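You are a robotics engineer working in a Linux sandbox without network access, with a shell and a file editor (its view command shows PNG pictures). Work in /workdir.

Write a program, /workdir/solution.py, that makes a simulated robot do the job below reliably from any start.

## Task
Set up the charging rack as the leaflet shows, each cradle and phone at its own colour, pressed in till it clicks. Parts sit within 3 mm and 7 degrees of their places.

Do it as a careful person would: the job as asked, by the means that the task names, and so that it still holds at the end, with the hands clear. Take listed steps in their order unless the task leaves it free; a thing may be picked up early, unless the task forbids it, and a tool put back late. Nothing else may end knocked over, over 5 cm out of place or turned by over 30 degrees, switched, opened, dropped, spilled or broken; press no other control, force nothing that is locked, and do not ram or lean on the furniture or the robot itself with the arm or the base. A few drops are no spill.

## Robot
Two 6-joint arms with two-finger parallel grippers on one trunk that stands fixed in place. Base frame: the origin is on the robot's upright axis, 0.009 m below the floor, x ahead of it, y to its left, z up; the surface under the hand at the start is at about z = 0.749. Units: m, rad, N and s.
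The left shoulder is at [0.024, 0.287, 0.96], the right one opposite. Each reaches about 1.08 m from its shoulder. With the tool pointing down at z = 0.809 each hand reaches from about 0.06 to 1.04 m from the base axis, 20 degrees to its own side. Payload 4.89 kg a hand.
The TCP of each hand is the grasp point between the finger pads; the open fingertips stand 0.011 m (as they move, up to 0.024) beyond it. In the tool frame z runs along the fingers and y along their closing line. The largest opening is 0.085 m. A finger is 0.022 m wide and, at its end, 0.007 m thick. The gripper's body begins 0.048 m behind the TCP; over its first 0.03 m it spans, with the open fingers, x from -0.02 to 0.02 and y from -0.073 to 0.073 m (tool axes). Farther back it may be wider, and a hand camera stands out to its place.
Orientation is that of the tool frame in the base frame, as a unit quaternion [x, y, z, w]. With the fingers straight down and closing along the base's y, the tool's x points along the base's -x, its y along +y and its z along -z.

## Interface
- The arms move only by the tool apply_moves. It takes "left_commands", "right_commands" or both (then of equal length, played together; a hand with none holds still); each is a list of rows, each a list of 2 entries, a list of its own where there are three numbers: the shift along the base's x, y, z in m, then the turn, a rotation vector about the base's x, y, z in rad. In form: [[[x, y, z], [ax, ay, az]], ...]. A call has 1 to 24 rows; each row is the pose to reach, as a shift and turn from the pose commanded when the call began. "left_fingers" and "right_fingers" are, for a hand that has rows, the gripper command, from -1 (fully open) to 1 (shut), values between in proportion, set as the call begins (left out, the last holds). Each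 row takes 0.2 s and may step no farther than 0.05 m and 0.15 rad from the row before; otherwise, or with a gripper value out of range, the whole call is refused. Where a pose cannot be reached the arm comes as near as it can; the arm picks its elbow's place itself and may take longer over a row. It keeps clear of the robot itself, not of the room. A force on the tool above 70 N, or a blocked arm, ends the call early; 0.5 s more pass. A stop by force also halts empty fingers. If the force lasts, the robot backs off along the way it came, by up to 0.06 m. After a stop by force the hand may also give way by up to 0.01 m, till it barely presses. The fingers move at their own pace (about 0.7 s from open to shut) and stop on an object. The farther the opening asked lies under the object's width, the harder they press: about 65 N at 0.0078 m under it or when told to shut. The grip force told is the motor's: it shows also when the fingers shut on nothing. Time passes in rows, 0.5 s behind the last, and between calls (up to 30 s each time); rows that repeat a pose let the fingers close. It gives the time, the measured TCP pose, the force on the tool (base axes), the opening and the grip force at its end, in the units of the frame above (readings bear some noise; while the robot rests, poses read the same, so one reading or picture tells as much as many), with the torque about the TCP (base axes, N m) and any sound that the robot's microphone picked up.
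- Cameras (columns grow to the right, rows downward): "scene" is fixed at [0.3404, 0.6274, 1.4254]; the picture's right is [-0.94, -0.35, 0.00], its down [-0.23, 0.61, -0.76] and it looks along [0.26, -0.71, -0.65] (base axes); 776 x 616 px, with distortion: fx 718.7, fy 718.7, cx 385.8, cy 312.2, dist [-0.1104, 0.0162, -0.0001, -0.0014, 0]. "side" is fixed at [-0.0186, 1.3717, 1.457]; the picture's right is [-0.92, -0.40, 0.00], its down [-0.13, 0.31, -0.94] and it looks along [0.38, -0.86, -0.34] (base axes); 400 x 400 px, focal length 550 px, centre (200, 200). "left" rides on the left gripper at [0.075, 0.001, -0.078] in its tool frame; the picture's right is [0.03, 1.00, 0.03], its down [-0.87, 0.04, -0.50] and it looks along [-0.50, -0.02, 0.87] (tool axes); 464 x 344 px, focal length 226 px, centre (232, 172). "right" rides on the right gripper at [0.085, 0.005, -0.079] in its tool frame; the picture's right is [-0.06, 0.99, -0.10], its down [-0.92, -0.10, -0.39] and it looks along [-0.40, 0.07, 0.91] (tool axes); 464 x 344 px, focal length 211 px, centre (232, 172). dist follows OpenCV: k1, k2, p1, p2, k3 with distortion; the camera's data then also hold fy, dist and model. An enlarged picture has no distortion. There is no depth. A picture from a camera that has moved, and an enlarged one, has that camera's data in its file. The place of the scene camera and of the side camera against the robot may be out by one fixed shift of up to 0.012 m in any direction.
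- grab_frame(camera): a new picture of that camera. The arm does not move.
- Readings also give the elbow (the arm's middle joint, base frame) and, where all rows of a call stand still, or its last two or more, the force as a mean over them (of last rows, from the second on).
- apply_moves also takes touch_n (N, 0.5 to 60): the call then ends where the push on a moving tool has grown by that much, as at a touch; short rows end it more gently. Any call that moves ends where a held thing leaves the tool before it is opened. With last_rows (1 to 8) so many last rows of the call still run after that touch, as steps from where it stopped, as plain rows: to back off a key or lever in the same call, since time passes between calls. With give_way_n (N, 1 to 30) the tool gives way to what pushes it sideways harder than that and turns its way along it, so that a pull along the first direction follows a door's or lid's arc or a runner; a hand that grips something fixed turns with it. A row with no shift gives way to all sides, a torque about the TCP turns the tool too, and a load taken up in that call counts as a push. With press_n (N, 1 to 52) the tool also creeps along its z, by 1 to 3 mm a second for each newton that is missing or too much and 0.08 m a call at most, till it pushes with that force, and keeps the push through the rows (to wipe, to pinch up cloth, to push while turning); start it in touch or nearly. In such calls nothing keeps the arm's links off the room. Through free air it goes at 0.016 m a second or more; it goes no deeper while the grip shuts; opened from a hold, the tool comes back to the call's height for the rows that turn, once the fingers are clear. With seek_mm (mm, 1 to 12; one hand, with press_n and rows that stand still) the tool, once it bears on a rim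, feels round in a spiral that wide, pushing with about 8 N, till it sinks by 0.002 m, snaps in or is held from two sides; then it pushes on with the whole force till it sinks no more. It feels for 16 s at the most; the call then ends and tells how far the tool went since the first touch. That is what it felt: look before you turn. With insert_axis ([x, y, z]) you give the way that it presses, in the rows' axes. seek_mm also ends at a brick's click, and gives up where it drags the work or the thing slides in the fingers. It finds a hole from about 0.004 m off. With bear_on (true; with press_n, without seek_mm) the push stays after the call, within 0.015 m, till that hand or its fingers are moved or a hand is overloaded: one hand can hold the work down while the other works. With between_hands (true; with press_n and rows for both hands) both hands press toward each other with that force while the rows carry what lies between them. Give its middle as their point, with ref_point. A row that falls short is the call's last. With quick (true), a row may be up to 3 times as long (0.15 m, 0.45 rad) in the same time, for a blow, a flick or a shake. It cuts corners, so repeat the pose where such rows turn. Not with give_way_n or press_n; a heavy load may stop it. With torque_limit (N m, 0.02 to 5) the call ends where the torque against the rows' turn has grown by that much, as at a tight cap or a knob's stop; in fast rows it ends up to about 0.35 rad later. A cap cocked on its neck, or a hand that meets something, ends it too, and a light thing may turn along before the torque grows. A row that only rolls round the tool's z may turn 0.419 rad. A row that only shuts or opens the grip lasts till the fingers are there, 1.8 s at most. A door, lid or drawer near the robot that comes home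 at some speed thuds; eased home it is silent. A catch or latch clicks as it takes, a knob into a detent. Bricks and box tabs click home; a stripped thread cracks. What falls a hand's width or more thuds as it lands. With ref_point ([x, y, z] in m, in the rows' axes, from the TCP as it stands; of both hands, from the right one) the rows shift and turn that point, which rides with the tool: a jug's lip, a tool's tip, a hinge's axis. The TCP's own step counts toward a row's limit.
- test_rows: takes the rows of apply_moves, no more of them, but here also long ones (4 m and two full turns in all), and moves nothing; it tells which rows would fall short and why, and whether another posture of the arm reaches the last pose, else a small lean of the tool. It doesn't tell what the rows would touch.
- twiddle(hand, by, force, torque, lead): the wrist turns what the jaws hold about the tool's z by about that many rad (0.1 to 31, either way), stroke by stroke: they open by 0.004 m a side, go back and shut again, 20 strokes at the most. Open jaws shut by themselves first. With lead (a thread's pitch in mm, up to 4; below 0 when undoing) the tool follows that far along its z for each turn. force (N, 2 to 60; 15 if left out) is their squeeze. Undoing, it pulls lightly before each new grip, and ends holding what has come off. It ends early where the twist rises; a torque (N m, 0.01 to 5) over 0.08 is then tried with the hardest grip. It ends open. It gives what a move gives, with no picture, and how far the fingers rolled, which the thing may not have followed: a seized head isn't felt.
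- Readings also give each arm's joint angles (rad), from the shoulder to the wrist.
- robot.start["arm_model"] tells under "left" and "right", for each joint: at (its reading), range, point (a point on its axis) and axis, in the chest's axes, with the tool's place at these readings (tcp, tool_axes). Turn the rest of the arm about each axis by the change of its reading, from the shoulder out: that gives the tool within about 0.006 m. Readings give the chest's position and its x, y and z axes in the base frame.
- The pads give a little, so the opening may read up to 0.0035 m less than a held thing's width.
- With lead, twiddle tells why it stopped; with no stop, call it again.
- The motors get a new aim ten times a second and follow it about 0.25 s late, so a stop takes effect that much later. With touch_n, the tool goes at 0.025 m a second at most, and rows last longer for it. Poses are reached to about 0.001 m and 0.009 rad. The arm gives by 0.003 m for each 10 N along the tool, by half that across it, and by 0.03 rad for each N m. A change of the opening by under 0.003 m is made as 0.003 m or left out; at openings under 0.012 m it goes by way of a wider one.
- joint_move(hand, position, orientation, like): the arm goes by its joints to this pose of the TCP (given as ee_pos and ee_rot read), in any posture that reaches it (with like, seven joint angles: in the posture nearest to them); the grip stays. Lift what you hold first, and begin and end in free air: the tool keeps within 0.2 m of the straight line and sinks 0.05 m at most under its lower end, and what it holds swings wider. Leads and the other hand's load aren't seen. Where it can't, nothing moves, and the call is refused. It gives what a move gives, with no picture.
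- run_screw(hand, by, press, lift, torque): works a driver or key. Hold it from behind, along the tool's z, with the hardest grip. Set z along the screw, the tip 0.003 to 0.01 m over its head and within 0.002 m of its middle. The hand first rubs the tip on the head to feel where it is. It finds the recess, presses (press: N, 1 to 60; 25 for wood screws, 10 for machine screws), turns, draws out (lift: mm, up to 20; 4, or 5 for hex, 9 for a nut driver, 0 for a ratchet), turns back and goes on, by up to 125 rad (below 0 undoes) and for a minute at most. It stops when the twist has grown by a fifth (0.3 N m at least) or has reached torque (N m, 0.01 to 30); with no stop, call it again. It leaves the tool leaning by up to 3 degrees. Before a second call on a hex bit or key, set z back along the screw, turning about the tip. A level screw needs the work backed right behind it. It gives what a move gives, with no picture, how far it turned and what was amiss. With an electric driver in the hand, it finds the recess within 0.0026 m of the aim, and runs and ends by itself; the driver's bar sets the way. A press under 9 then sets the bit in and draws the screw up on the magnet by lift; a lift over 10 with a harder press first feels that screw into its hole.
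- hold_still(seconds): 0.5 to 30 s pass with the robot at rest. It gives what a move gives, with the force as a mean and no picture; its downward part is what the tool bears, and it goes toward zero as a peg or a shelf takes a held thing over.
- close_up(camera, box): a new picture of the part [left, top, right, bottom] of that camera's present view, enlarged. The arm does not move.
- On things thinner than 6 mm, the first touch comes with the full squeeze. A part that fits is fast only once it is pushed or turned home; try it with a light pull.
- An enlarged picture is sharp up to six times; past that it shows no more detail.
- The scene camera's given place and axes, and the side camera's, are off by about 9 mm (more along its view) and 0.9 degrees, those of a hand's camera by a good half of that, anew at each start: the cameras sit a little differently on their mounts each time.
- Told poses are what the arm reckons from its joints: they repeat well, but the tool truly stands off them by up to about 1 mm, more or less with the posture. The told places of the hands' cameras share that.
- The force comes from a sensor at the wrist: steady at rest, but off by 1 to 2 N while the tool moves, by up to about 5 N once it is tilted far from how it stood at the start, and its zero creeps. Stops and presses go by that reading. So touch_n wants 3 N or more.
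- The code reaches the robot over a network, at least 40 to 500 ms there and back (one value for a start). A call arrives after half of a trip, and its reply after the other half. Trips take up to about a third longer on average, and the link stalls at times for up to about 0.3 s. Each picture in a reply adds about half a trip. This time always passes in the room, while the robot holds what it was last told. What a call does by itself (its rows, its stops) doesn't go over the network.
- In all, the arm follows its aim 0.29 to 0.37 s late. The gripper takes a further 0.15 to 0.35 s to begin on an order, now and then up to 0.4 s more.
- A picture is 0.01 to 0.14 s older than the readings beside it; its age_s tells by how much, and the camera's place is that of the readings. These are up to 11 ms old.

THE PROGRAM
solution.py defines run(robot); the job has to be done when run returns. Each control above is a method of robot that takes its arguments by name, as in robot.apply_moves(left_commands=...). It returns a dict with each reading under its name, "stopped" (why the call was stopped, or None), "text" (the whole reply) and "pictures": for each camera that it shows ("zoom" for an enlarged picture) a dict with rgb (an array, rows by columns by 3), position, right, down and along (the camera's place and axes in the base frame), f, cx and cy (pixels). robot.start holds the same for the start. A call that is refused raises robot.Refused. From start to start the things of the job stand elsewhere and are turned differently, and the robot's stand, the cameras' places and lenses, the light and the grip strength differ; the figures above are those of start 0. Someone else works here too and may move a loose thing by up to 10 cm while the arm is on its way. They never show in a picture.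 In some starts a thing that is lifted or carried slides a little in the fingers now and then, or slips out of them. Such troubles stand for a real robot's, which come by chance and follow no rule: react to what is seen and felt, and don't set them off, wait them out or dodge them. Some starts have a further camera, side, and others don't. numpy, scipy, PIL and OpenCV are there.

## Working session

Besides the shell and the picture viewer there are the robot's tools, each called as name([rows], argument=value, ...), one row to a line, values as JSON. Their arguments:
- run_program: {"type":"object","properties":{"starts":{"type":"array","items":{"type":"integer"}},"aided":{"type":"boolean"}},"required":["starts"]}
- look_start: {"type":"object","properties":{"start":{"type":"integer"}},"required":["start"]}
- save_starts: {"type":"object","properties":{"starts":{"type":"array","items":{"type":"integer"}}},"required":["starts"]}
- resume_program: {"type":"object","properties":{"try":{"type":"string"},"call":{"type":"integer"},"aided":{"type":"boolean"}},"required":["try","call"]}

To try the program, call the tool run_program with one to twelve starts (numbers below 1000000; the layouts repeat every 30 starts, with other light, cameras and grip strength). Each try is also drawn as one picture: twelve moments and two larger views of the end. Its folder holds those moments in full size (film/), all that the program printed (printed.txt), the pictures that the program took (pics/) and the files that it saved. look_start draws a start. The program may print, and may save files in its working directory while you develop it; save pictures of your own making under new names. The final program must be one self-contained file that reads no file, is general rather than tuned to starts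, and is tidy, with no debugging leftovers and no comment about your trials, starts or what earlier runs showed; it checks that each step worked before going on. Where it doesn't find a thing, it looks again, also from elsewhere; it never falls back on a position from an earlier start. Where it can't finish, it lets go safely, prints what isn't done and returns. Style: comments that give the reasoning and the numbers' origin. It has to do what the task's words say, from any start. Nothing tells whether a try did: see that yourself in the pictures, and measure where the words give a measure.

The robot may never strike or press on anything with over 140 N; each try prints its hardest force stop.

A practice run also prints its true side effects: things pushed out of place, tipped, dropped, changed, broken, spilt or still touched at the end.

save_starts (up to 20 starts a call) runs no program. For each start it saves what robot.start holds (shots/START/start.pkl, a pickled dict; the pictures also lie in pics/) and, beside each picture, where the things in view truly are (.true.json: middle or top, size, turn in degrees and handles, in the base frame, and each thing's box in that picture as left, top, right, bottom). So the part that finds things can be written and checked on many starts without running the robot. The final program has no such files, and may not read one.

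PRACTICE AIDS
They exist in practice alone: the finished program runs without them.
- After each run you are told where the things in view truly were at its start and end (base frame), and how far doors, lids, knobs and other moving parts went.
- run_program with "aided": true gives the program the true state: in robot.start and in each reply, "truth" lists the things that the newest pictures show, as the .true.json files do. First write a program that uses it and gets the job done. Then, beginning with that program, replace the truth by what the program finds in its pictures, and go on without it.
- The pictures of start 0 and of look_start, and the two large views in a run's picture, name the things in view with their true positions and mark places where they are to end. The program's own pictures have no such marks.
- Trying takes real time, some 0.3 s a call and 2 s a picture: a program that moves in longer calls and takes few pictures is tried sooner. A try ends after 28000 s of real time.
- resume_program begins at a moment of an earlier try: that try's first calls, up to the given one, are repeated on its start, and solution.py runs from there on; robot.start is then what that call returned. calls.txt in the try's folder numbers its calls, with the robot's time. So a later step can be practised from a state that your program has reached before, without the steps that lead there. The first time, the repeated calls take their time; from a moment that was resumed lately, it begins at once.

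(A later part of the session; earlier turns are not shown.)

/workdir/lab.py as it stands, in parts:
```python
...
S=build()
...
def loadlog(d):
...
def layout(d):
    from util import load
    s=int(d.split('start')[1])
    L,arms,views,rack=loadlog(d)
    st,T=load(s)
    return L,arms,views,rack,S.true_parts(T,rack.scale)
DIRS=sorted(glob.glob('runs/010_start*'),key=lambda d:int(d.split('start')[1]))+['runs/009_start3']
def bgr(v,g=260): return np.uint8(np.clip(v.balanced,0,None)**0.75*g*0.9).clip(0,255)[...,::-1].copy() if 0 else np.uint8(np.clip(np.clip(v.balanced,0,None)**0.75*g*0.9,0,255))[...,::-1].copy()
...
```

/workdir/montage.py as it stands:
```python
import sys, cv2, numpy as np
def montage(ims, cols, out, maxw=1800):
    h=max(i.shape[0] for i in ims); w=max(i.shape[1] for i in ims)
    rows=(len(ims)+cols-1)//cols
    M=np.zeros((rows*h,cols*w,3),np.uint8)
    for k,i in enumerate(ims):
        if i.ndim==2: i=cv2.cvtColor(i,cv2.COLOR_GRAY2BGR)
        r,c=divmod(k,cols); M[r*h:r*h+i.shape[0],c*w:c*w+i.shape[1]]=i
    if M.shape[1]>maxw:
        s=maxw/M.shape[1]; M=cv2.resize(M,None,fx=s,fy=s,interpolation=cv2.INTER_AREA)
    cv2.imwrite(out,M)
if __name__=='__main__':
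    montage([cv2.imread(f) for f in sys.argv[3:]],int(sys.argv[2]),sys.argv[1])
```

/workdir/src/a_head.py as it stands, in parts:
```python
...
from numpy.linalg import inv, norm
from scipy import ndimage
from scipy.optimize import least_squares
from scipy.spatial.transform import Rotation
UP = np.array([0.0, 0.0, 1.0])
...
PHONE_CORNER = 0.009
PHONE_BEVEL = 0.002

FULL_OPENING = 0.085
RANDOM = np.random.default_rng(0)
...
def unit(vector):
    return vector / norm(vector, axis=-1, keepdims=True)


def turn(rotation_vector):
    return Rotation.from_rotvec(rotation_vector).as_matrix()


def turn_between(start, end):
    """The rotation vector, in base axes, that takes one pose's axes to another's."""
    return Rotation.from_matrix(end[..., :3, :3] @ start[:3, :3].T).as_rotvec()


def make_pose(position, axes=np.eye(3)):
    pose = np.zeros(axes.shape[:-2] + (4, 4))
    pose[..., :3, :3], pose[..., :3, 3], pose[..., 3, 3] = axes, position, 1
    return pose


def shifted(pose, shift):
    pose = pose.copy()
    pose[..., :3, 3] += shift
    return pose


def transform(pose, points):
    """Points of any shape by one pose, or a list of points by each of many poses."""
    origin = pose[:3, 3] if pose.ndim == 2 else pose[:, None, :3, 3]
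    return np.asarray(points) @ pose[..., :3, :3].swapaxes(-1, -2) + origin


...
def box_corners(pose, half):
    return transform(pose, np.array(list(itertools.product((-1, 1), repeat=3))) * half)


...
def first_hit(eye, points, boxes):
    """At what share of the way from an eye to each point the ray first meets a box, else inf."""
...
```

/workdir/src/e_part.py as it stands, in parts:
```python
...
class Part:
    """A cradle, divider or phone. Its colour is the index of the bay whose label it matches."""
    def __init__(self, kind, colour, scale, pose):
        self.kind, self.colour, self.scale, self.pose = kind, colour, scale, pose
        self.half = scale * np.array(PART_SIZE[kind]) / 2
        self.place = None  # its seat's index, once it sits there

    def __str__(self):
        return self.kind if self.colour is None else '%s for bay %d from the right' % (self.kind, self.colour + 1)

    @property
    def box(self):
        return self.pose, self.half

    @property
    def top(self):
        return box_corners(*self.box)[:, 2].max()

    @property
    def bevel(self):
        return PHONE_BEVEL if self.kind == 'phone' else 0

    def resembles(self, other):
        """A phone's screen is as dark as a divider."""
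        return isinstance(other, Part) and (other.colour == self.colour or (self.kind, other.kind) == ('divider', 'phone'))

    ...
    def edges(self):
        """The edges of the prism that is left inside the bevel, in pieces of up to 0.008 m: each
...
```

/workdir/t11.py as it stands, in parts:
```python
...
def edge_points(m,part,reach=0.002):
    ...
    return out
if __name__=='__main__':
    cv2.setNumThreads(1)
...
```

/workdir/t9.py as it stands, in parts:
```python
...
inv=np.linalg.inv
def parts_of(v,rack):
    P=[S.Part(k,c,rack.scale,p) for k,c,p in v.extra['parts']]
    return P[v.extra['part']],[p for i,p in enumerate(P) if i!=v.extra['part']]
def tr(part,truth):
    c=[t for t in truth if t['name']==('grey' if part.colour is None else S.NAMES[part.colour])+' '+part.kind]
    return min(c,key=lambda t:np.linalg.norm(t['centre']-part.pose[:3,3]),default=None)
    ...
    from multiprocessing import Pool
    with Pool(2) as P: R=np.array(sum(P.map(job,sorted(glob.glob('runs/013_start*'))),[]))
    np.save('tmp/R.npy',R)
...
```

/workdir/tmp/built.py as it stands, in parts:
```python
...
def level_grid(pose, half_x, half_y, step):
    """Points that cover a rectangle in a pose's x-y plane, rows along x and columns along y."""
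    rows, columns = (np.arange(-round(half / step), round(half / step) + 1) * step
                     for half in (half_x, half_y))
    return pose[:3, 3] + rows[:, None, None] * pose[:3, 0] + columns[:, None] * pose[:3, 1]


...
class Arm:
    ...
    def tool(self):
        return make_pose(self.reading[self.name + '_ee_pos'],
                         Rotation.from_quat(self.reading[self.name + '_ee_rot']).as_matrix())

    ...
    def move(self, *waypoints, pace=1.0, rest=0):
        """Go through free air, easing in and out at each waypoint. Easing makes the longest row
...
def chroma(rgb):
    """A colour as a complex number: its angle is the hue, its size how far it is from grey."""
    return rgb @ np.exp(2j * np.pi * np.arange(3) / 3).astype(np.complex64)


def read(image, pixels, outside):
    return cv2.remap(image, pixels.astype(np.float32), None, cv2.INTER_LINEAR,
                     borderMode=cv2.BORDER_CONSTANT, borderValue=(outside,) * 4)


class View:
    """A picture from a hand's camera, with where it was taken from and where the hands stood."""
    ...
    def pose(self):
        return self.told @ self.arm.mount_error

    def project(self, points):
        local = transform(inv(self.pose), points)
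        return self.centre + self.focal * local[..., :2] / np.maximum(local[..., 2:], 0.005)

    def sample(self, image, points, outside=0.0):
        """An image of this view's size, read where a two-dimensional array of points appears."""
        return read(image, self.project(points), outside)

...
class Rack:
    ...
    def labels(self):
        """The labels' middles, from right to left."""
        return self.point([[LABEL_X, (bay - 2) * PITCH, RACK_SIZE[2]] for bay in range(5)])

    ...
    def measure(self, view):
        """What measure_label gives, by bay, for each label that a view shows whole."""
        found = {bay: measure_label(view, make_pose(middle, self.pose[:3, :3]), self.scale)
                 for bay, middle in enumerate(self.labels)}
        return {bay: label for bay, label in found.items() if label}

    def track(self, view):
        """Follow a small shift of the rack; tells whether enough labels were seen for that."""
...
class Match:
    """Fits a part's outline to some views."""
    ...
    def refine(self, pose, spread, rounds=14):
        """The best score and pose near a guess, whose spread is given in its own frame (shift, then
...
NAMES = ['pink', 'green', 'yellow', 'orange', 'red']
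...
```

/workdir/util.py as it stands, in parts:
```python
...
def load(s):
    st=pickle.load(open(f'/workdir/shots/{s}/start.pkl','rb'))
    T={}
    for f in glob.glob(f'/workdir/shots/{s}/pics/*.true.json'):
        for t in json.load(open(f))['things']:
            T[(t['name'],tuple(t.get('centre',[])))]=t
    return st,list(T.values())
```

```bash
cd /workdir && cat > t12.py <<'E'
from t11 import *
def fit2(Ps,parts,zfix):
    def res(x):
        r=[]
        for j,(P,p) in enumerate(zip(Ps,parts)):
            d=x[4+6*j:10+6*j]; o=P[:,3:6]
            mv=P[:,:3]/(p.half-p.bevel)*x[:3]/2+d[:3]+np.cross(d[3:]*20,P[:,:3])
            l1=np.abs(o).sum(1) if p.kind=='cradle' else np.abs(o[:,0])+np.linalg.norm(o[:,1:],axis=1)
            r+=[(mv*o).sum(1)-x[3]*(l1-1)-P[:,6]*1000,d*0.3]
        return np.concatenate(r+[x[:4]*0.01,[(x[1]-x[2])*zfix]])
    f=least_squares(res,np.zeros(4+6*len(Ps)),loss='soft_l1',f_scale=0.15)
    return [*f.x[:4],np.median(np.abs(f.fun))]
def job(d):
    L,arms,views,rack,truth=layout(d); out=[]
    for kind in ('cradle','divider','phone'):
        vs=[v for v in views if v.tag==kind]; Ps=[];parts=[]
        for t in truth:
            if t.kind!=kind: continue
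            m=S.Match(t,vs,[o for o in truth if o is not t]); t.pose=m.refine(t.pose,S.STANDING)[1]
            Ps.append(edge_points(m,t)); parts.append(t)
        out+=fit2(Ps,parts,100)
    return out
def job2(d):
    L,arms,views,rack=loadlog(d); out=[]
    for kind in ('cradle','divider','phone'):
      Ps=[];parts=[]
      for i,v in enumerate(views):
        if v.tag=='watch':
            own=views[i+1]; part,others=parts_of(v,rack); a=arms[v.extra['arm']]; a.reading=own.reading
            if part.kind!=kind: continue
            part.pose=a.tool@inv(v.extra['hold']); t=tr(part,v.truth+own.truth)
            if t is None or np.linalg.norm(t['centre']-part.pose[:3,3])>0.0016: continue
            Ps.append(edge_points(S.Match(part,[v,own],others),part)); parts.append(part)
      out+=fit2(Ps,parts,100) if Ps else [np.nan]*5
    return out
if __name__=='__main__':
    cv2.setNumThreads(1)
    from multiprocessing import Pool
    with Pool(2) as P:
        R=np.array(P.map(job,DIRS)); print(np.median(R,0),R.std(0),sep='\n')
        R=np.array(P.map(job2,sorted(glob.glob('runs/013_start*')))); print(np.nanmedian(R,0),np.nanstd(R,0),sep='\n')
E
time python3 t12.py
```

```text
[-0.57 -0.28 -0.28  1.16  0.19 -0.16 -0.57 -0.57  0.39  0.16 -0.51 -1.13 -1.13 -0.29  0.23]
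[0.17 0.23 0.23 0.31 0.01 0.13 0.12 0.12 0.22 0.02 0.17 0.13 0.13 0.21 0.02]
[ 0.09  0.15  0.15  1.91  0.13  0.34 -0.81 -0.81  0.15  0.08 -0.51 -0.37 -0.37  0.34  0.12]
[0.45 0.69 0.69 0.97 0.03 0.93 0.34 0.34 0.82 0.01 0.77 0.28 0.28 0.79 0.02]
real	1m22.861s
user	2m35.462s
sys	0m1.708s
```

```bash
cd /workdir && cat > src/f_find.py <<'E'
# How far a pose may be out, in the part's own frame: shifts, then turns.
STANDING = np.array([0.002, 0.003, 0.0005, 0.003, 0.003, 0.06])
TUMBLED = np.array([0.003, 0.003, 0.003, 0.08, 0.08, 0.08])


def nudge(steps):
    return make_pose(steps[..., :3], turn(steps[..., 3:]))


class Match:
    """Fits a part's outline to some views."""

    def __init__(self, part, views, others):
        """Of the other things, those are blanked out that could be mistaken for the part or, if
        its pose is roughly known, stand in front of it."""
        self.part, self.views, self.images = part, views, []
        for view in views:
            like = view.likeness(part.colour)
            for other in others:
                if part.resembles(other) or part.pose is not None and (
                        first_hit(view.pose[:3, 3], transform(part.pose, part.edges[0]), [other.box]) < 1).any():
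                    pixels = view.project(box_corners(other.box[0], other.box[1] + 0.0005))
                    cv2.fillConvexPoly(like, cv2.convexHull(np.int32(pixels + 0.5)), np.nan)
            self.images.append(np.dstack([view.balanced, like]).astype(np.float32))

    def likeness(self, points):
        """For each view, how much the points look like the part."""
        return np.array([view.sample(image[..., 3], points, np.nan) for view, image in zip(self.views, self.images)])

    def score(self, poses, reach=0.002):
        """For each pose, how clearly the pictures change from part to something else along its
        outline, looking so far to either side: about 0 for nothing and 1 at best."""
        total = weight = 0
        for view, image in zip(self.views, self.images):
            points, outward, length = self.part.outline(poses, view.pose[:3, 3])
            inner, outer = (view.sample(image, transform(poses, points + way * outward), np.nan)
                            for way in (-reach, reach))
            change = inner - outer
            contrast = np.tanh(norm(change[..., :3], axis=2) / CONTRAST)
            total += np.nansum(length * (change[..., 3] + inner[..., 3] * contrast) / 2, 1)
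            weight += (length * np.where(np.isnan(change).sum(2) == 1, 0.25, 1)).sum(1)  # blanked out
        return total / weight

    def climb(self, poses, spread):
        """The best pose near any of many guesses: all climb a little, and ever fewer further."""
        scores = self.score(poses)
        for keep in (200, 100, 50, 25, 12, 6):
            poses = poses[np.argsort(-scores)[:keep]]
            steps = RANDOM.normal(size=(800 // keep, 6)) * spread * np.linspace(0, 1, 800 // keep)[:, None] ** 0.5
            tries = poses[:, None] @ nudge(steps)
            scores = self.score(tries.reshape(-1, 4, 4)).reshape(len(poses), -1)
            poses, scores = tries[np.arange(len(poses)), scores.argmax(1)], scores.max(1)
        return poses[scores.argmax()]

    def edge_offsets(self, view, image, pose, reach):
        """For each piece of the outline: how it moves outward with the pose, how far out the
        picture shows it, and how much that counts. Hues mix at an edge, so they are read 3 px off."""
        points, outward, length = (value[0] for value in self.part.outline(pose[None], view.pose[:3, 3]))
        pixel = norm(pose[:3, 3] - view.pose[:3, 3]) / min(view.focal, 600)
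        offsets = np.linspace(-reach, reach, 41)
        inner, before, behind, outer = (
            view.sample(image, transform(pose, points[:, None] + (offsets + k * pixel)[:, None] * outward[:, None]), np.nan)
            for k in (-3, -1, 1, 3))
        clear = np.nan_to_num(np.clip(inner[..., 3] - KEEP * outer[..., 3], 0, 1))
        contrast = np.nan_to_num(norm((before - behind)[..., :3], axis=2))
        pieces, best = np.arange(len(points)), (clear * contrast).argmax(1)
        counts = length * (clear * np.tanh(contrast / 0.1))[pieces, best] * (0 < best) * (best < 40)
        return np.hstack([outward, np.cross(points, outward)]), offsets[best], counts

    def settle(self, pose, guess, spread):
        """Fit a pose that is within about 2 mm to the edges, by robust least squares. It is drawn
        to the guess as the spread says. Each view as a whole may be 0.0004 m out, and each 0.04 m
        of edge another 0.00025 m."""
        count = len(self.views)
        prior = np.diag(1 / np.append(spread, [VIEW_OFF] * 3 * count))
        for reach in (0.003, 0.002, 0.0015):
            moves, offsets, counts = zip(*(self.edge_offsets(view, image, pose, reach)
                                           for view, image in zip(self.views, self.images)))
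            slopes = np.hstack([np.vstack(moves), block_diag(*(move[:, :3] for move in moves))])
            offsets, counts = np.concatenate(offsets), np.concatenate(counts) / 0.04
            back = inv(pose) @ guess
            drawn = prior @ np.r_[back[:3, 3], turn_between(np.eye(4), back), np.zeros(3 * count)]
            step = np.zeros(len(prior))
            for tolerance in np.geomspace(reach, 0.0005, 6):
                weights = np.sqrt(counts / (1 + ((offsets - slopes @ step) / tolerance) ** 2)) / 0.00025
                step = np.linalg.lstsq(np.vstack([weights[:, None] * slopes, prior]),
                                       np.append(weights * offsets, drawn), rcond=None)[0]
            pose = pose @ nudge(step[:6])
        return self.score(pose[None], 0.0015)[0], pose

    def refine(self, guess, spread):
        """The best score and pose near a guess."""
        rough = self.climb(guess @ nudge(RANDOM.normal(size=(500, 6)) * spread), spread / 4)
        return self.settle(rough, guess, spread)

    def search(self, centre, standing):
        """The best score and pose anywhere within 0.2 m of a spot on the mat. Guesses pin a point
        of the part's edges to a spot that looks like the part from all sides."""
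        marks, height = self.part.edges[0], self.part.half[2]
        if standing:
            pins = marks[marks[:, 2] > marks[:, 2].max() - 0.0005] * (0, 1, 1)
            low = high = height + pins[0, 2]
            axes = turn(RANDOM.uniform(0, np.pi, (8000, 1)) * UP)
        else:
            pins, low, high = marks, 0, 0.08
            axes = Rotation.random(30000, RANDOM).as_matrix()
        spots = centre + RANDOM.uniform((-0.2, -0.2, low), (0.2, 0.2, high), (400, 400, 3))
        votes = np.nansum(self.likeness(spots) - 0.5, 0)
        spots = spots[votes >= votes.max() - 0.3 * abs(votes.max())]
        poses = make_pose(RANDOM.choice(spots, len(axes)) - (axes @ RANDOM.choice(pins, len(axes))[..., None])[..., 0], axes)
        poses = poses[poses[:, 2, 3] - np.abs(poses[:, 2, :3]) @ self.part.half > centre[2] - 0.012]
        votes = np.nan_to_num(self.likeness(transform(poses, marks[::len(marks) // 14])), nan=0.5).mean((0, 2))
        spread = STANDING if standing else TUMBLED
        rough = self.climb(poses[np.argsort(-votes)[:1500]], spread * ((1, 1, 0, 0, 0, 1) if standing else 1))
        return self.settle(rough, rough, spread)


CONTRAST, KEEP, VIEW_OFF = 0.2, 0.7, 0.0004
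E
python3 - <<'E'
p='src/e_part.py'; s=open(p).read()
s=s.replace('''    @property
    def bevel(self):
        return PHONE_BEVEL if self.kind == 'phone' else 0

''','')
s=s.replace("        self.place = None","        self.bevel = BEVEL[kind]\n        self.place = None")
s=s.rstrip('\n')+'''

    def outline(self, poses, eye):
        """The outline as an eye sees it at each of many poses, in the part's frame: each piece's
        middle, the way outward, and its length across the line of sight (0 if it isn't on the
        outline, which it is where one of its faces looks at the eye and one away)."""
        middles, runs, first, second = self.edges
        rays = unit(middles - (eye - poses[:, None, :3, 3]) @ poses[:, :3, :3])
        on_outline = (rays * first).sum(2) * (rays * second).sum(2) < 0
        used = on_outline.any(0)
        outward = np.cross(runs[used], rays[:, used])
        length = norm(outward, axis=2) + 1e-12
        outward *= (np.sign((outward * (first + second)[used]).sum(2)) / length)[..., None]
        return middles[used] + (self.bevel - LOOKS_SMALLER) * outward, outward, length * on_outline[:, used]


'''
open(p,'w').write(s)
p='src/a_head.py'; s=open(p).read()
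s=s.replace("PHONE_BEVEL = 0.002\n","BEVEL = {'cradle': 0.0012, 'divider': 0.0003, 'phone': 0.002}\nLOOKS_SMALLER = 0.00025  # outlines in pictures lie so far inside what the fingers feel\n")
s=s.replace("from scipy import ndimage\n","from scipy.linalg import block_diag\n")
open(p,'w').write(s)
E
cat > t9.py <<'E'
from lab import *
import time
np.set_printoptions(precision=1,suppress=True,linewidth=250)
inv=np.linalg.inv
def parts_of(v,rack):
    P=[S.Part(k,c,rack.scale,p) for k,c,p in v.extra['parts']]
    return P[v.extra['part']],[p for i,p in enumerate(P) if i!=v.extra['part']]
def tr(part,truth):
    c=[t for t in truth if t['name']==('grey' if part.colour is None else S.NAMES[part.colour])+' '+part.kind]
    return min(c,key=lambda t:np.linalg.norm(t['centre']-part.pose[:3,3]),default=None)
def setup(views,i,arms,rack,tie=True):
    v=views[i];own=views[i+1]; part,others=parts_of(v,rack); a=arms[v.extra['arm']]; a.reading=own.reading
    part.pose=a.tool@inv(v.extra['hold']); rack.pose=v.extra['rack']; sh=np.zeros(3)
    if rack.track(own):
        f=rack.measure(v)
        if f: sh=np.mean([rack.labels[b]-x[0] for b,x in f.items()],0)
    if tie: v.told=S.shifted(v.told,sh)
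    sp=np.array([0.0003,0.0015,0.005,0.03,0.004,0.004])
    if abs(v.extra['hold'][1,1])>0.5: sp=sp[[1,0,2,4,3,5]]
    return part,S.Match(part,[v,own],others),sp,sh
def job(d):
    L,arms,views,rack=loadlog(d); R=[]
    for i,v in enumerate(views):
        if v.tag=='watch':
            part,m,sp,sh=setup(views,i,arms,rack,len(sys.argv)<2); t=tr(part,v.truth+views[i+1].truth); t0=time.time()
            sc,p=m.refine(part.pose,sp); sc2,p2=m.refine(part.pose,sp)
            D=inv(part.pose)@p; E=S.transform(inv(p),t['centre'])*1000 if t else np.zeros(3)
            R.append((int(d.split('start')[1]),i,['cradle','divider','phone'].index(part.kind),sc*100,*D[:3,3]*1000,*np.degrees(S.turn_between(np.eye(4),D)),*E,np.abs((inv(p)@p2)[:3,3]).max()*1000,*sh[:2]*1000))
    return R
if __name__=='__main__':
    cv2.setNumThreads(1)
    from multiprocessing import Pool
    with Pool(2) as P: R=np.array(sum(P.map(job,sorted(glob.glob('runs/013_start*'))),[]))
    for k in range(3):
        Q=R[R[:,2]==k]; print(k,len(Q),'med',np.median(Q[:,3:],0),'\n   mad',1.48*np.median(np.abs(Q-np.median(Q,0))[:,3:],0),'min sc',Q[:,3].min())
        for q in Q[(np.abs(Q[:,11])>1.3)|(np.abs(Q[:,12])>2)|(Q[:,13]>0.4)|(np.abs(Q[:,7])>1.2)]: print('     ',q)
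E
time python3 t9.py
```

```text
0 75 med [83.9 -0.   0.1 -0.7  0.1 -0.  -0.  -0.1 -0.1  0.5  0.  -0.1 -0.2] 
   mad [2.7 0.2 0.7 0.8 0.4 0.  0.  0.5 0.6 0.4 0.  0.7 0.7] min sc 63.15185214074249
      [ 0.  29.   0.  82.7 -0.2  0.1 -2.1  1.  -0.  -0.  -0.5  0.4  2.2  0.  -0.4 -0.2]
      [ 0.  34.   0.  88.3 -0.3 -1.3 -1.6 -1.2 -0.  -0.  -0.3  1.3  0.9  0.  -0.6  0.4]
      [10.  23.   0.  80.7 -0.1  0.3 -1.5  0.3 -0.  -0.   0.4 -0.6  0.5  0.4  0.8 -1.6]
      [11.  22.   0.  82.3  0.1 -1.2  0.6 -1.  -0.   0.   0.   1.4  0.2  0.  -0.6  0.6]
      [ 7.  29.   0.  84.6  0.1  1.4 -2.1  0.2 -0.   0.  -0.1 -1.5  0.3  0.   0.7 -0.7]
      [ 7.  33.   0.  83.9 -0.   1.3  0.5  0.   0.   0.  -0.3 -1.4  0.   0.   0.2 -0.3]
      [ 8.  23.   0.  82.3  0.  -0.5 -2.7 -1.9  0.   0.   0.7 -0.2  0.7  0.   0.3 -0.1]
1 86 med [57.2 -0.  -0.2 -0.2 -0.  -0.   0.  -0.1 -0.   0.1  0.   0.   0.2] 
   mad [8.8 0.2 0.6 0.6 0.2 0.  0.  0.5 0.5 0.5 0.  0.4 0.5] min sc 40.00427004355624
      [ 0.  44.   1.  41.4 -0.  -0.7 -0.9  0.2 -0.   0.   0.3  0.4  0.1  0.4  0.3  0.4]
2 62 med [76.4  0.1 -0.2 -0.5 -0.1  0.  -0.  -0.3  0.   0.4  0.   0.  -0.3] 
   mad [7.9 0.1 0.6 0.8 0.3 0.1 0.1 0.5 0.4 0.7 0.  0.7 0.5] min sc 19.53590781731598
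      [10.  84.   2.  80.4  0.   0.9 -1.9 -0.   0.1 -0.  -0.8 -0.3  2.2  0.1  0.6 -1. ]
      [12.  83.   2.  80.   0.1  0.4 -1.6 -0.2  0.  -0.1 -0.2 -0.1  2.1  0.   0.6  0.3]
      [ 8.  67.   2.  77.7  0.   1.5 -7.1  1.5  0.   0.1 -1.3 -0.2  0.8  0.   0.6 -0. ]
      [ 9.  58.   2.  76.8 -0.  -0.3 -2.4 -0.3  0.1 -0.   0.2  0.2  2.4  0.  -0.3  0.3]
real	1m2.536s
user	2m1.475s
sys	0m1.572s
```

```bash
cd /workdir && python3 t9.py notie | grep -A1 med; cat >> lab.py <<'E'
def drawbox(im,v,box,k,col=(0,255,255)):
    c=(v.project(S.box_corners(*box))+0.5)*k-0.5
    if np.abs(c).max()>5000: return
    for i in range(8):
        for b in (1,2,4):
            if not i&b: cv2.line(im,tuple(np.int32(c[i]*16)),tuple(np.int32(c[i|b]*16)),col,1,cv2.LINE_AA,4)
E
cat > t13.py <<'E'
from t9 import *
L,arms,views,rack=loadlog('runs/013_start0'); ims=[]
H={'divider':((0.030,0.006),(0.0065,0.007,0.006)),'phone':((0.030,0.010),(0.009,0.007,0.010))}
A=[v for v in views if v.tag=='again']; P0=[S.Part(k,c,rack.scale,p) for k,c,p in A[0].extra['parts']]
for kind in H:
    for v in [v for v in A if parts_of(v,rack)[0].kind==kind][-2:]:
        im=cv2.resize(bgr(v,330),None,fx=2,fy=2,interpolation=cv2.INTER_CUBIC)
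        for p in P0:
            if p.kind==kind:
                (y,z),half=H[kind]
                for s in (-1,1): drawbox(im,v,(p.pose@S.make_pose([0,s*y*rack.scale,z*rack.scale-p.half[2]]),np.array(half)*rack.scale),2)
        ims.append(im)
montage(ims,2,'tmp/m.png',1600)
E
python3 t13.py
```

```text
0 75 med [84.  -0.   0.1 -0.8 -0.   0.   0.  -0.1  0.   0.5  0.  -0.1 -0.2] 
   mad [3.1 0.2 0.6 0.9 0.4 0.  0.  0.5 0.5 0.5 0.  0.7 0.7] min sc 63.15185214074249
--
1 86 med [56.9  0.  -0.1 -0.3 -0.   0.   0.  -0.1  0.   0.2  0.   0.   0.2] 
   mad [9.3 0.1 0.5 0.6 0.2 0.  0.  0.4 0.5 0.7 0.  0.4 0.5] min sc 40.094983768616615
--
2 62 med [76.4  0.  -0.1 -0.9 -0.1  0.  -0.  -0.3 -0.   0.7  0.   0.  -0.3] 
   mad [7.4 0.1 0.6 0.9 0.3 0.1 0.  0.5 0.4 0.8 0.  0.7 0.5] min sc 18.65205270675441
```

View /workdir/tmp/m.png

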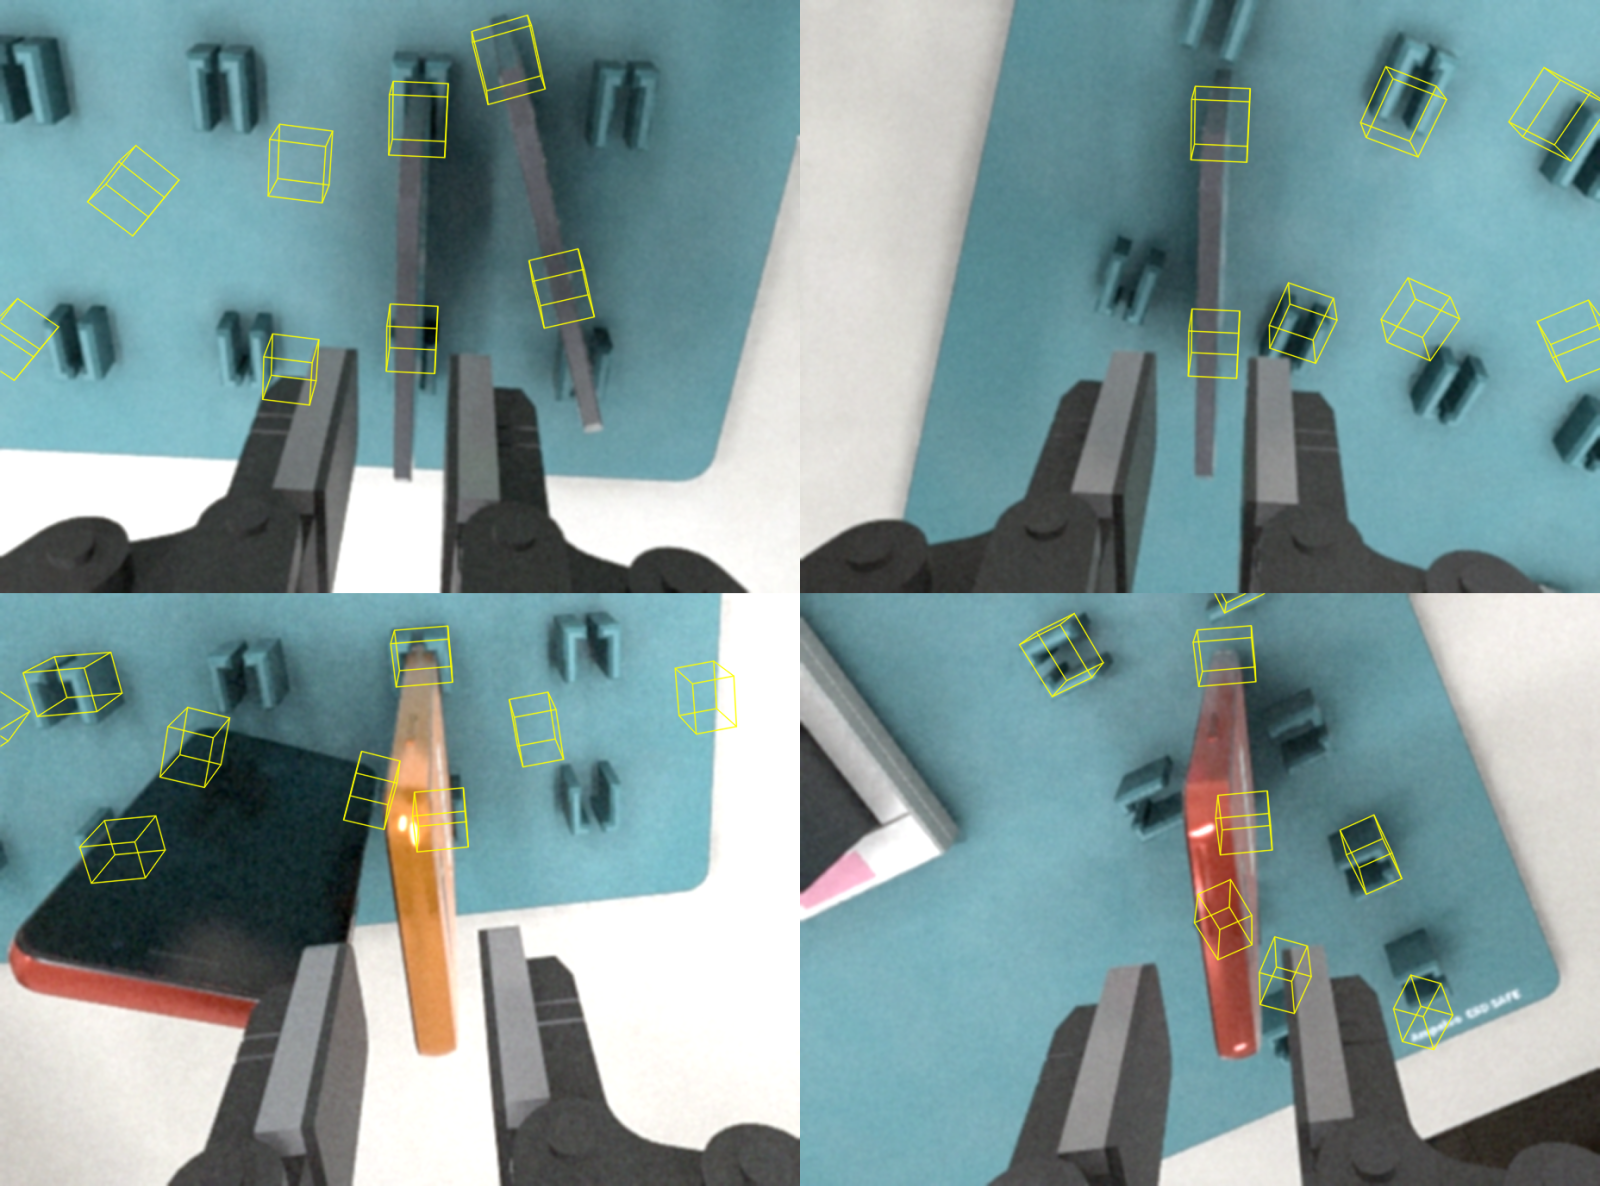

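```bash
cd /workdir && cat > t14.py <<'E'
from lab import *
ims=[]
for d in DIRS[:8]:
    L,arms,views,rack,truth=layout(d)
    for kind,y in (('divider',0.22),('phone',-0.22)):
        g=S.level_grid(rack.pose@S.make_pose([-0.07,y,0.008]),0.14,0.07,0.001)
        T=[]
        for v in views:
            if v.tag!=kind: continue
            rgb=v.balanced; t=S.chroma(rgb)
            teal=(np.abs(np.angle(t/np.exp(3.26j)))<0.35)&(np.abs(t)>0.25*rgb.max(2))
            teal=cv2.erode(np.uint8(teal),np.ones((7,7)))>0
            gr=cv2.morphologyEx(np.log(rgb[...,1]+0.05).astype(np.float32),cv2.MORPH_GRADIENT,np.ones((5,5)))
            T.append(v.sample(np.float32(np.where(teal,np.minimum(gr,0.4),np.nan)),g,np.nan))
        T=np.array(T); M=np.nansum(T,0)/(np.isfinite(T).sum(0)+0.5)
        im=cv2.cvtColor(np.uint8(np.clip(M*700,0,255)),cv2.COLOR_GRAY2BGR); im[0]=im[:,0]=(0,0,255)
        cv2.putText(im,'%.3f'%rack.scale,(45,12),0,0.4,(0,255,255)); ims.append(im)
montage(ims[::2]+ims[1::2],8,'tmp/m.png',1600)
E
python3 t14.py
```

```text
(no output)
```

View /workdir/tmp/m.png

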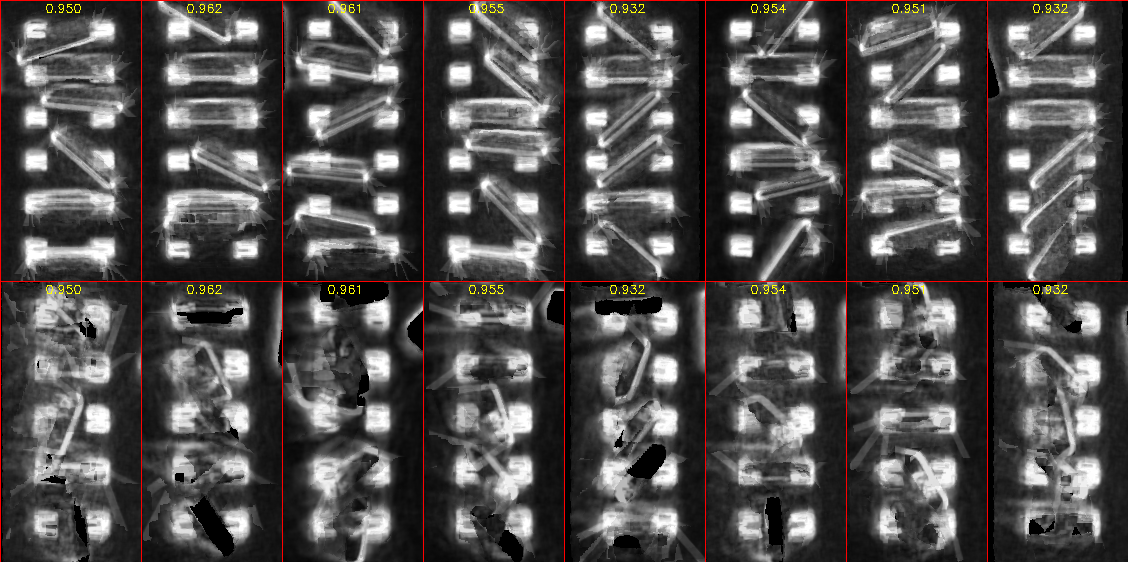

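```bash
cd /workdir && cat > t13.py <<'E'
from t9 import *
ims=[]
H={'divider':(6,0.0455,0.229,0.035,(0.0065,0.009,0.006)),'phone':(5,0.055,-0.229,0.028,(0.009,0.009,0.010))}
for s in (0,5):
  L,arms,views,rack=loadlog(f'runs/013_start{s}')
  A=[v for v in views if v.tag=='again']
  for kind in H:
    for v in [v for v in A if parts_of(v,rack)[0].kind==kind][-1:]:
        im=cv2.resize(bgr(v,330),None,fx=2,fy=2,interpolation=cv2.INTER_CUBIC)
        n,st,y,dy,half=H[kind]
        for k in range(n):
            for e in (-1,1): drawbox(im,v,(rack.pose@S.make_pose(np.array([-0.075+(k-(n-1)/2)*st,y+e*dy,half[2]])*rack.scale),np.array(half)*rack.scale),2)
        ims.append(im)
montage(ims,2,'tmp/m.png',1600)
E
python3 t13.py
```

```text
(no output)
```

View /workdir/tmp/m.png

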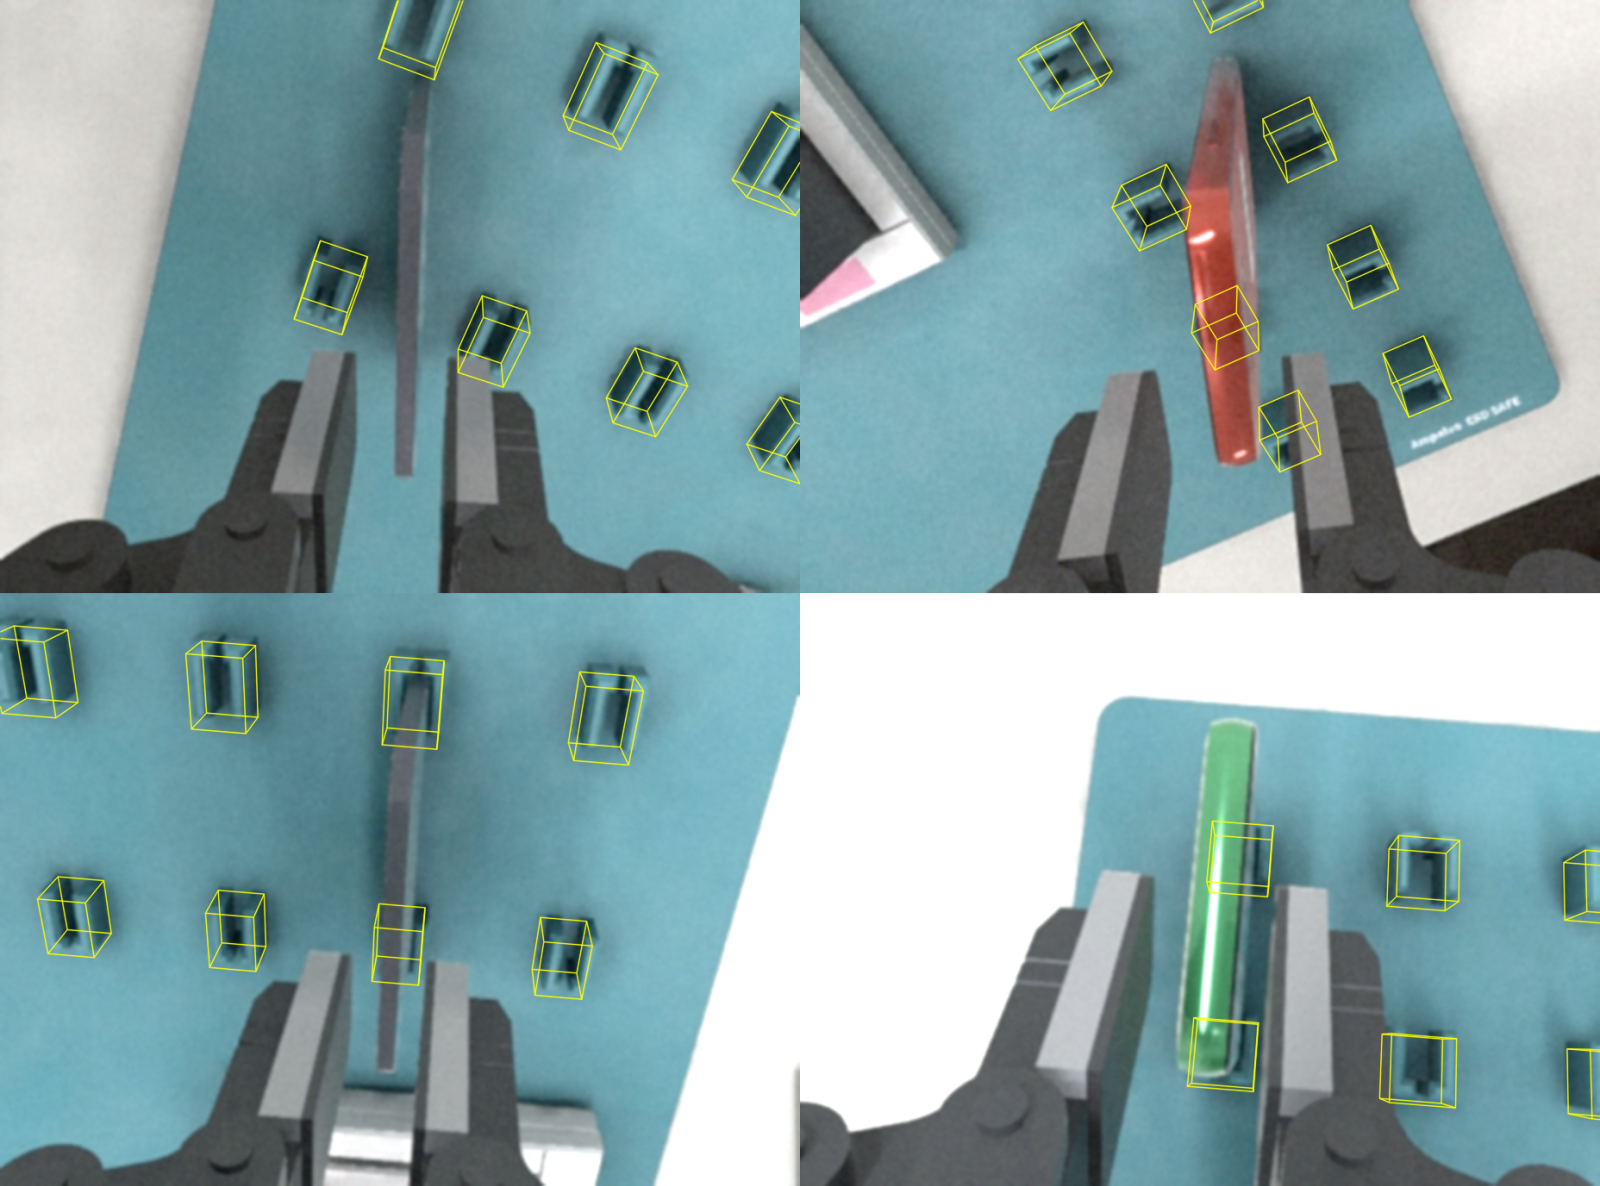

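```bash
cd /workdir && cat > t15.py <<'E'
from lab import *
ims=[]
for s in (0,5,7,2):
  L,arms,views,rack=loadlog(f'runs/013_start{s}')
  p=L['start']['pictures']['scene']; v=S.View(arms['left'],p); arms['left'].mount_error=np.eye(4)
  im=np.ascontiguousarray(p['rgb'][...,::-1])
  if 'dist' in p: im=cv2.undistort(im,np.array([[p['f'],0,p['cx']],[0,p['f'],p['cy']],[0,0,1]]),np.array(p['dist']))
  drawbox(im,v,rack.box,1); drawbox(im,v,(rack.pose@S.make_pose([0.21,0,0.1]),np.array([0.045,0.17,0.1])),1,(0,0,255))
  ims.append(im)
montage(ims,2,'tmp/m.png',1400)
E
python3 t15.py; python3 -c "
import pickle;L=pickle.load(open('runs/013_start0/log.pkl','rb'));m=L['start']['arm_model']['left'];print(m['range'],m['at'],m['axis'],m['point'],m['tcp'])"
```

```text
[[-2.96706, 2.96706], [-1.65806, 1.95477], [0.0, 0.0], [0.03491, 2.86234], [-1.15192, 4.76475], [-2.96706, 2.96706], [-3.05433, 3.05433]] [0.26337, 0.11641, 0.0, 1.66208, 1.77901, 1.5708, 0.26337] [[0.0, 0.0, -1.0], [0.2604, 0.9655, 0.0], [0.0, 0.0, 0.0], [0.2604, 0.9655, 0.0], [-0.2604, -0.9655, 0.0], [0.9655, -0.2604, 0.0006], [-0.0006, 0.0001, 1.0]] [[0.06, 0.42, 0.0], [0.0241, 0.2868, 0.0], [0.0241, 0.2868, 0.0], [0.1058, 0.4004, 0.4221], [0.4762, 0.3005, 0.3413], [0.4431, 0.1779, 0.3413], [0.5397, 0.1518, 0.2413]] [0.5398, 0.1518, 0.0993]
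```

View /workdir/tmp/m.png

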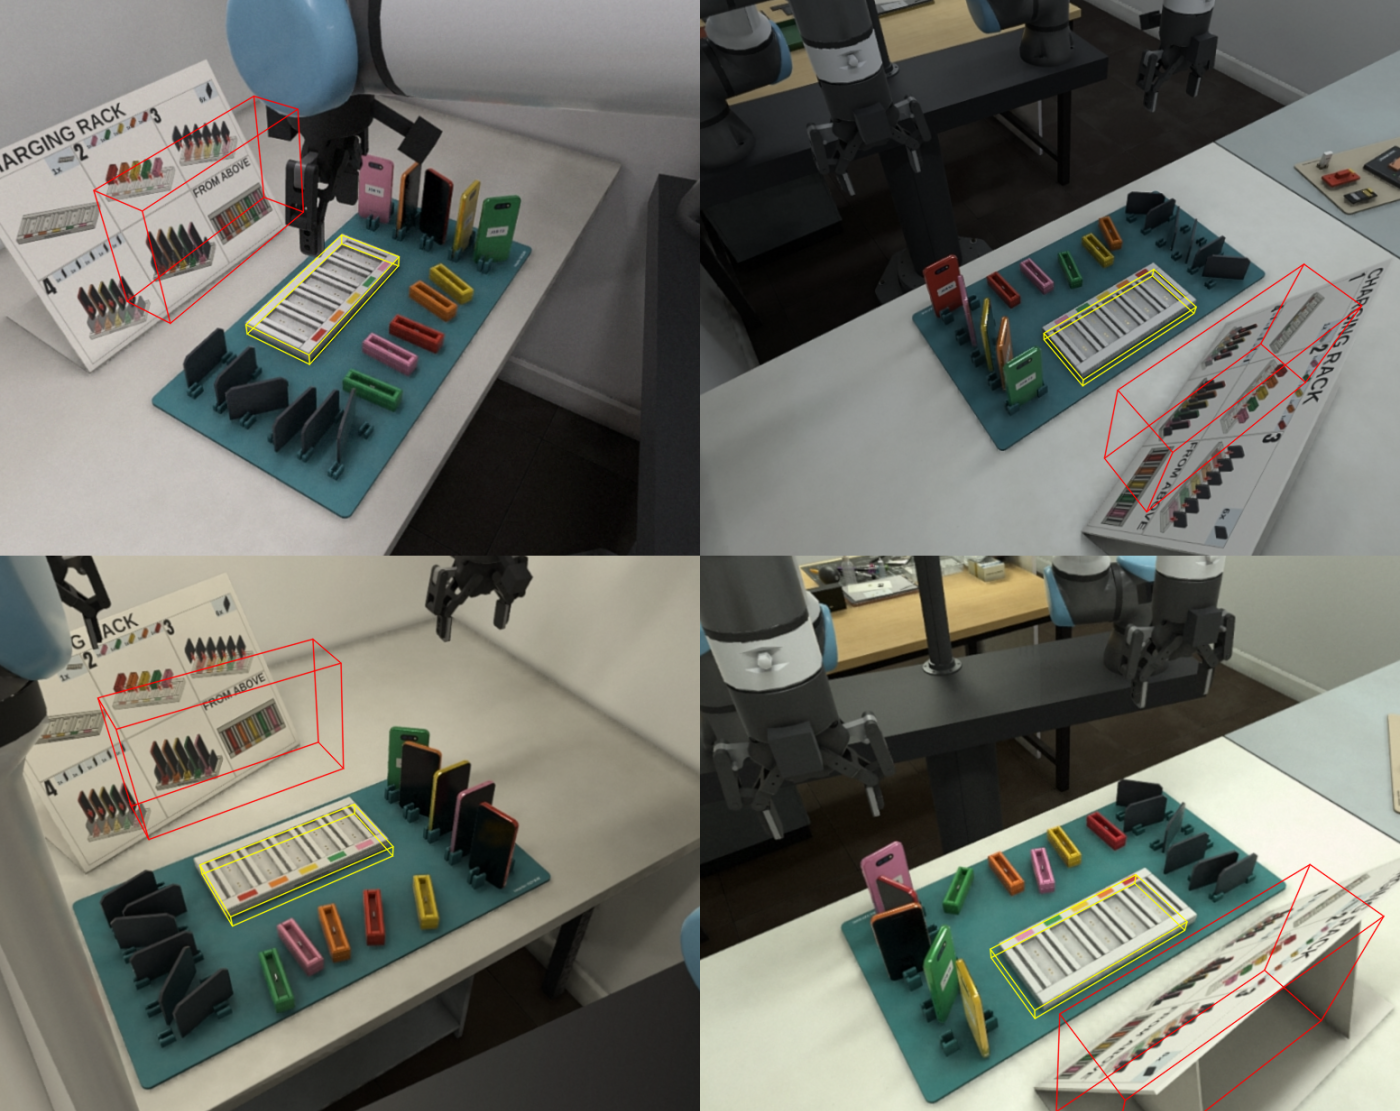

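```bash
cd /workdir && cat > t16.py <<'E'
from lab import *
A=[];B=[];C=[]
for d in DIRS[:10]:
    L,arms,views,rack,truth=layout(d)
    for kind,out,n,u,w in (('phone',A,(-1,0,0),(0,0,-1),(0,1,0)),('phone',B,(1,0,0),(0,0,-1),(0,1,0)),('cradle',C,(0,0,1),(0,1,0),(1,0,0))):
        vs=[v for v in views if v.tag==kind]; n,u,w=map(np.array,(n,u,w)); best=[]
        for t in truth:
            if t.kind!=kind: continue
            for v in vs:
                c=S.transform(t.pose,n*t.half); r=S.unit(v.pose[:3,3]-c)@t.pose[:3,:3]@n
                best.append((r*(S.first_hit(v.pose[:3,3],c[None],[o.box for o in truth if o is not t])[0]>1)+(np.random.rand() if kind=='cradle' else 0),t,v))
        r,t,v=max(best,key=lambda b:b[0]); t.pose=S.Match(t,vs,[]).settle(t.pose,t.pose,S.STANDING)[1]
        g=S.level_grid(t.pose@S.make_pose(n*t.half,np.column_stack([u,w,n])),(0.07 if kind=='phone' else 0.045)*rack.scale,0.04*rack.scale,0.0005*rack.scale)
        out.append(v.sample(bgr(v),g))
montage(A+B+C,10,'tmp/m.png',1800)
E
python3 t16.py
```

```text
(no output)
```

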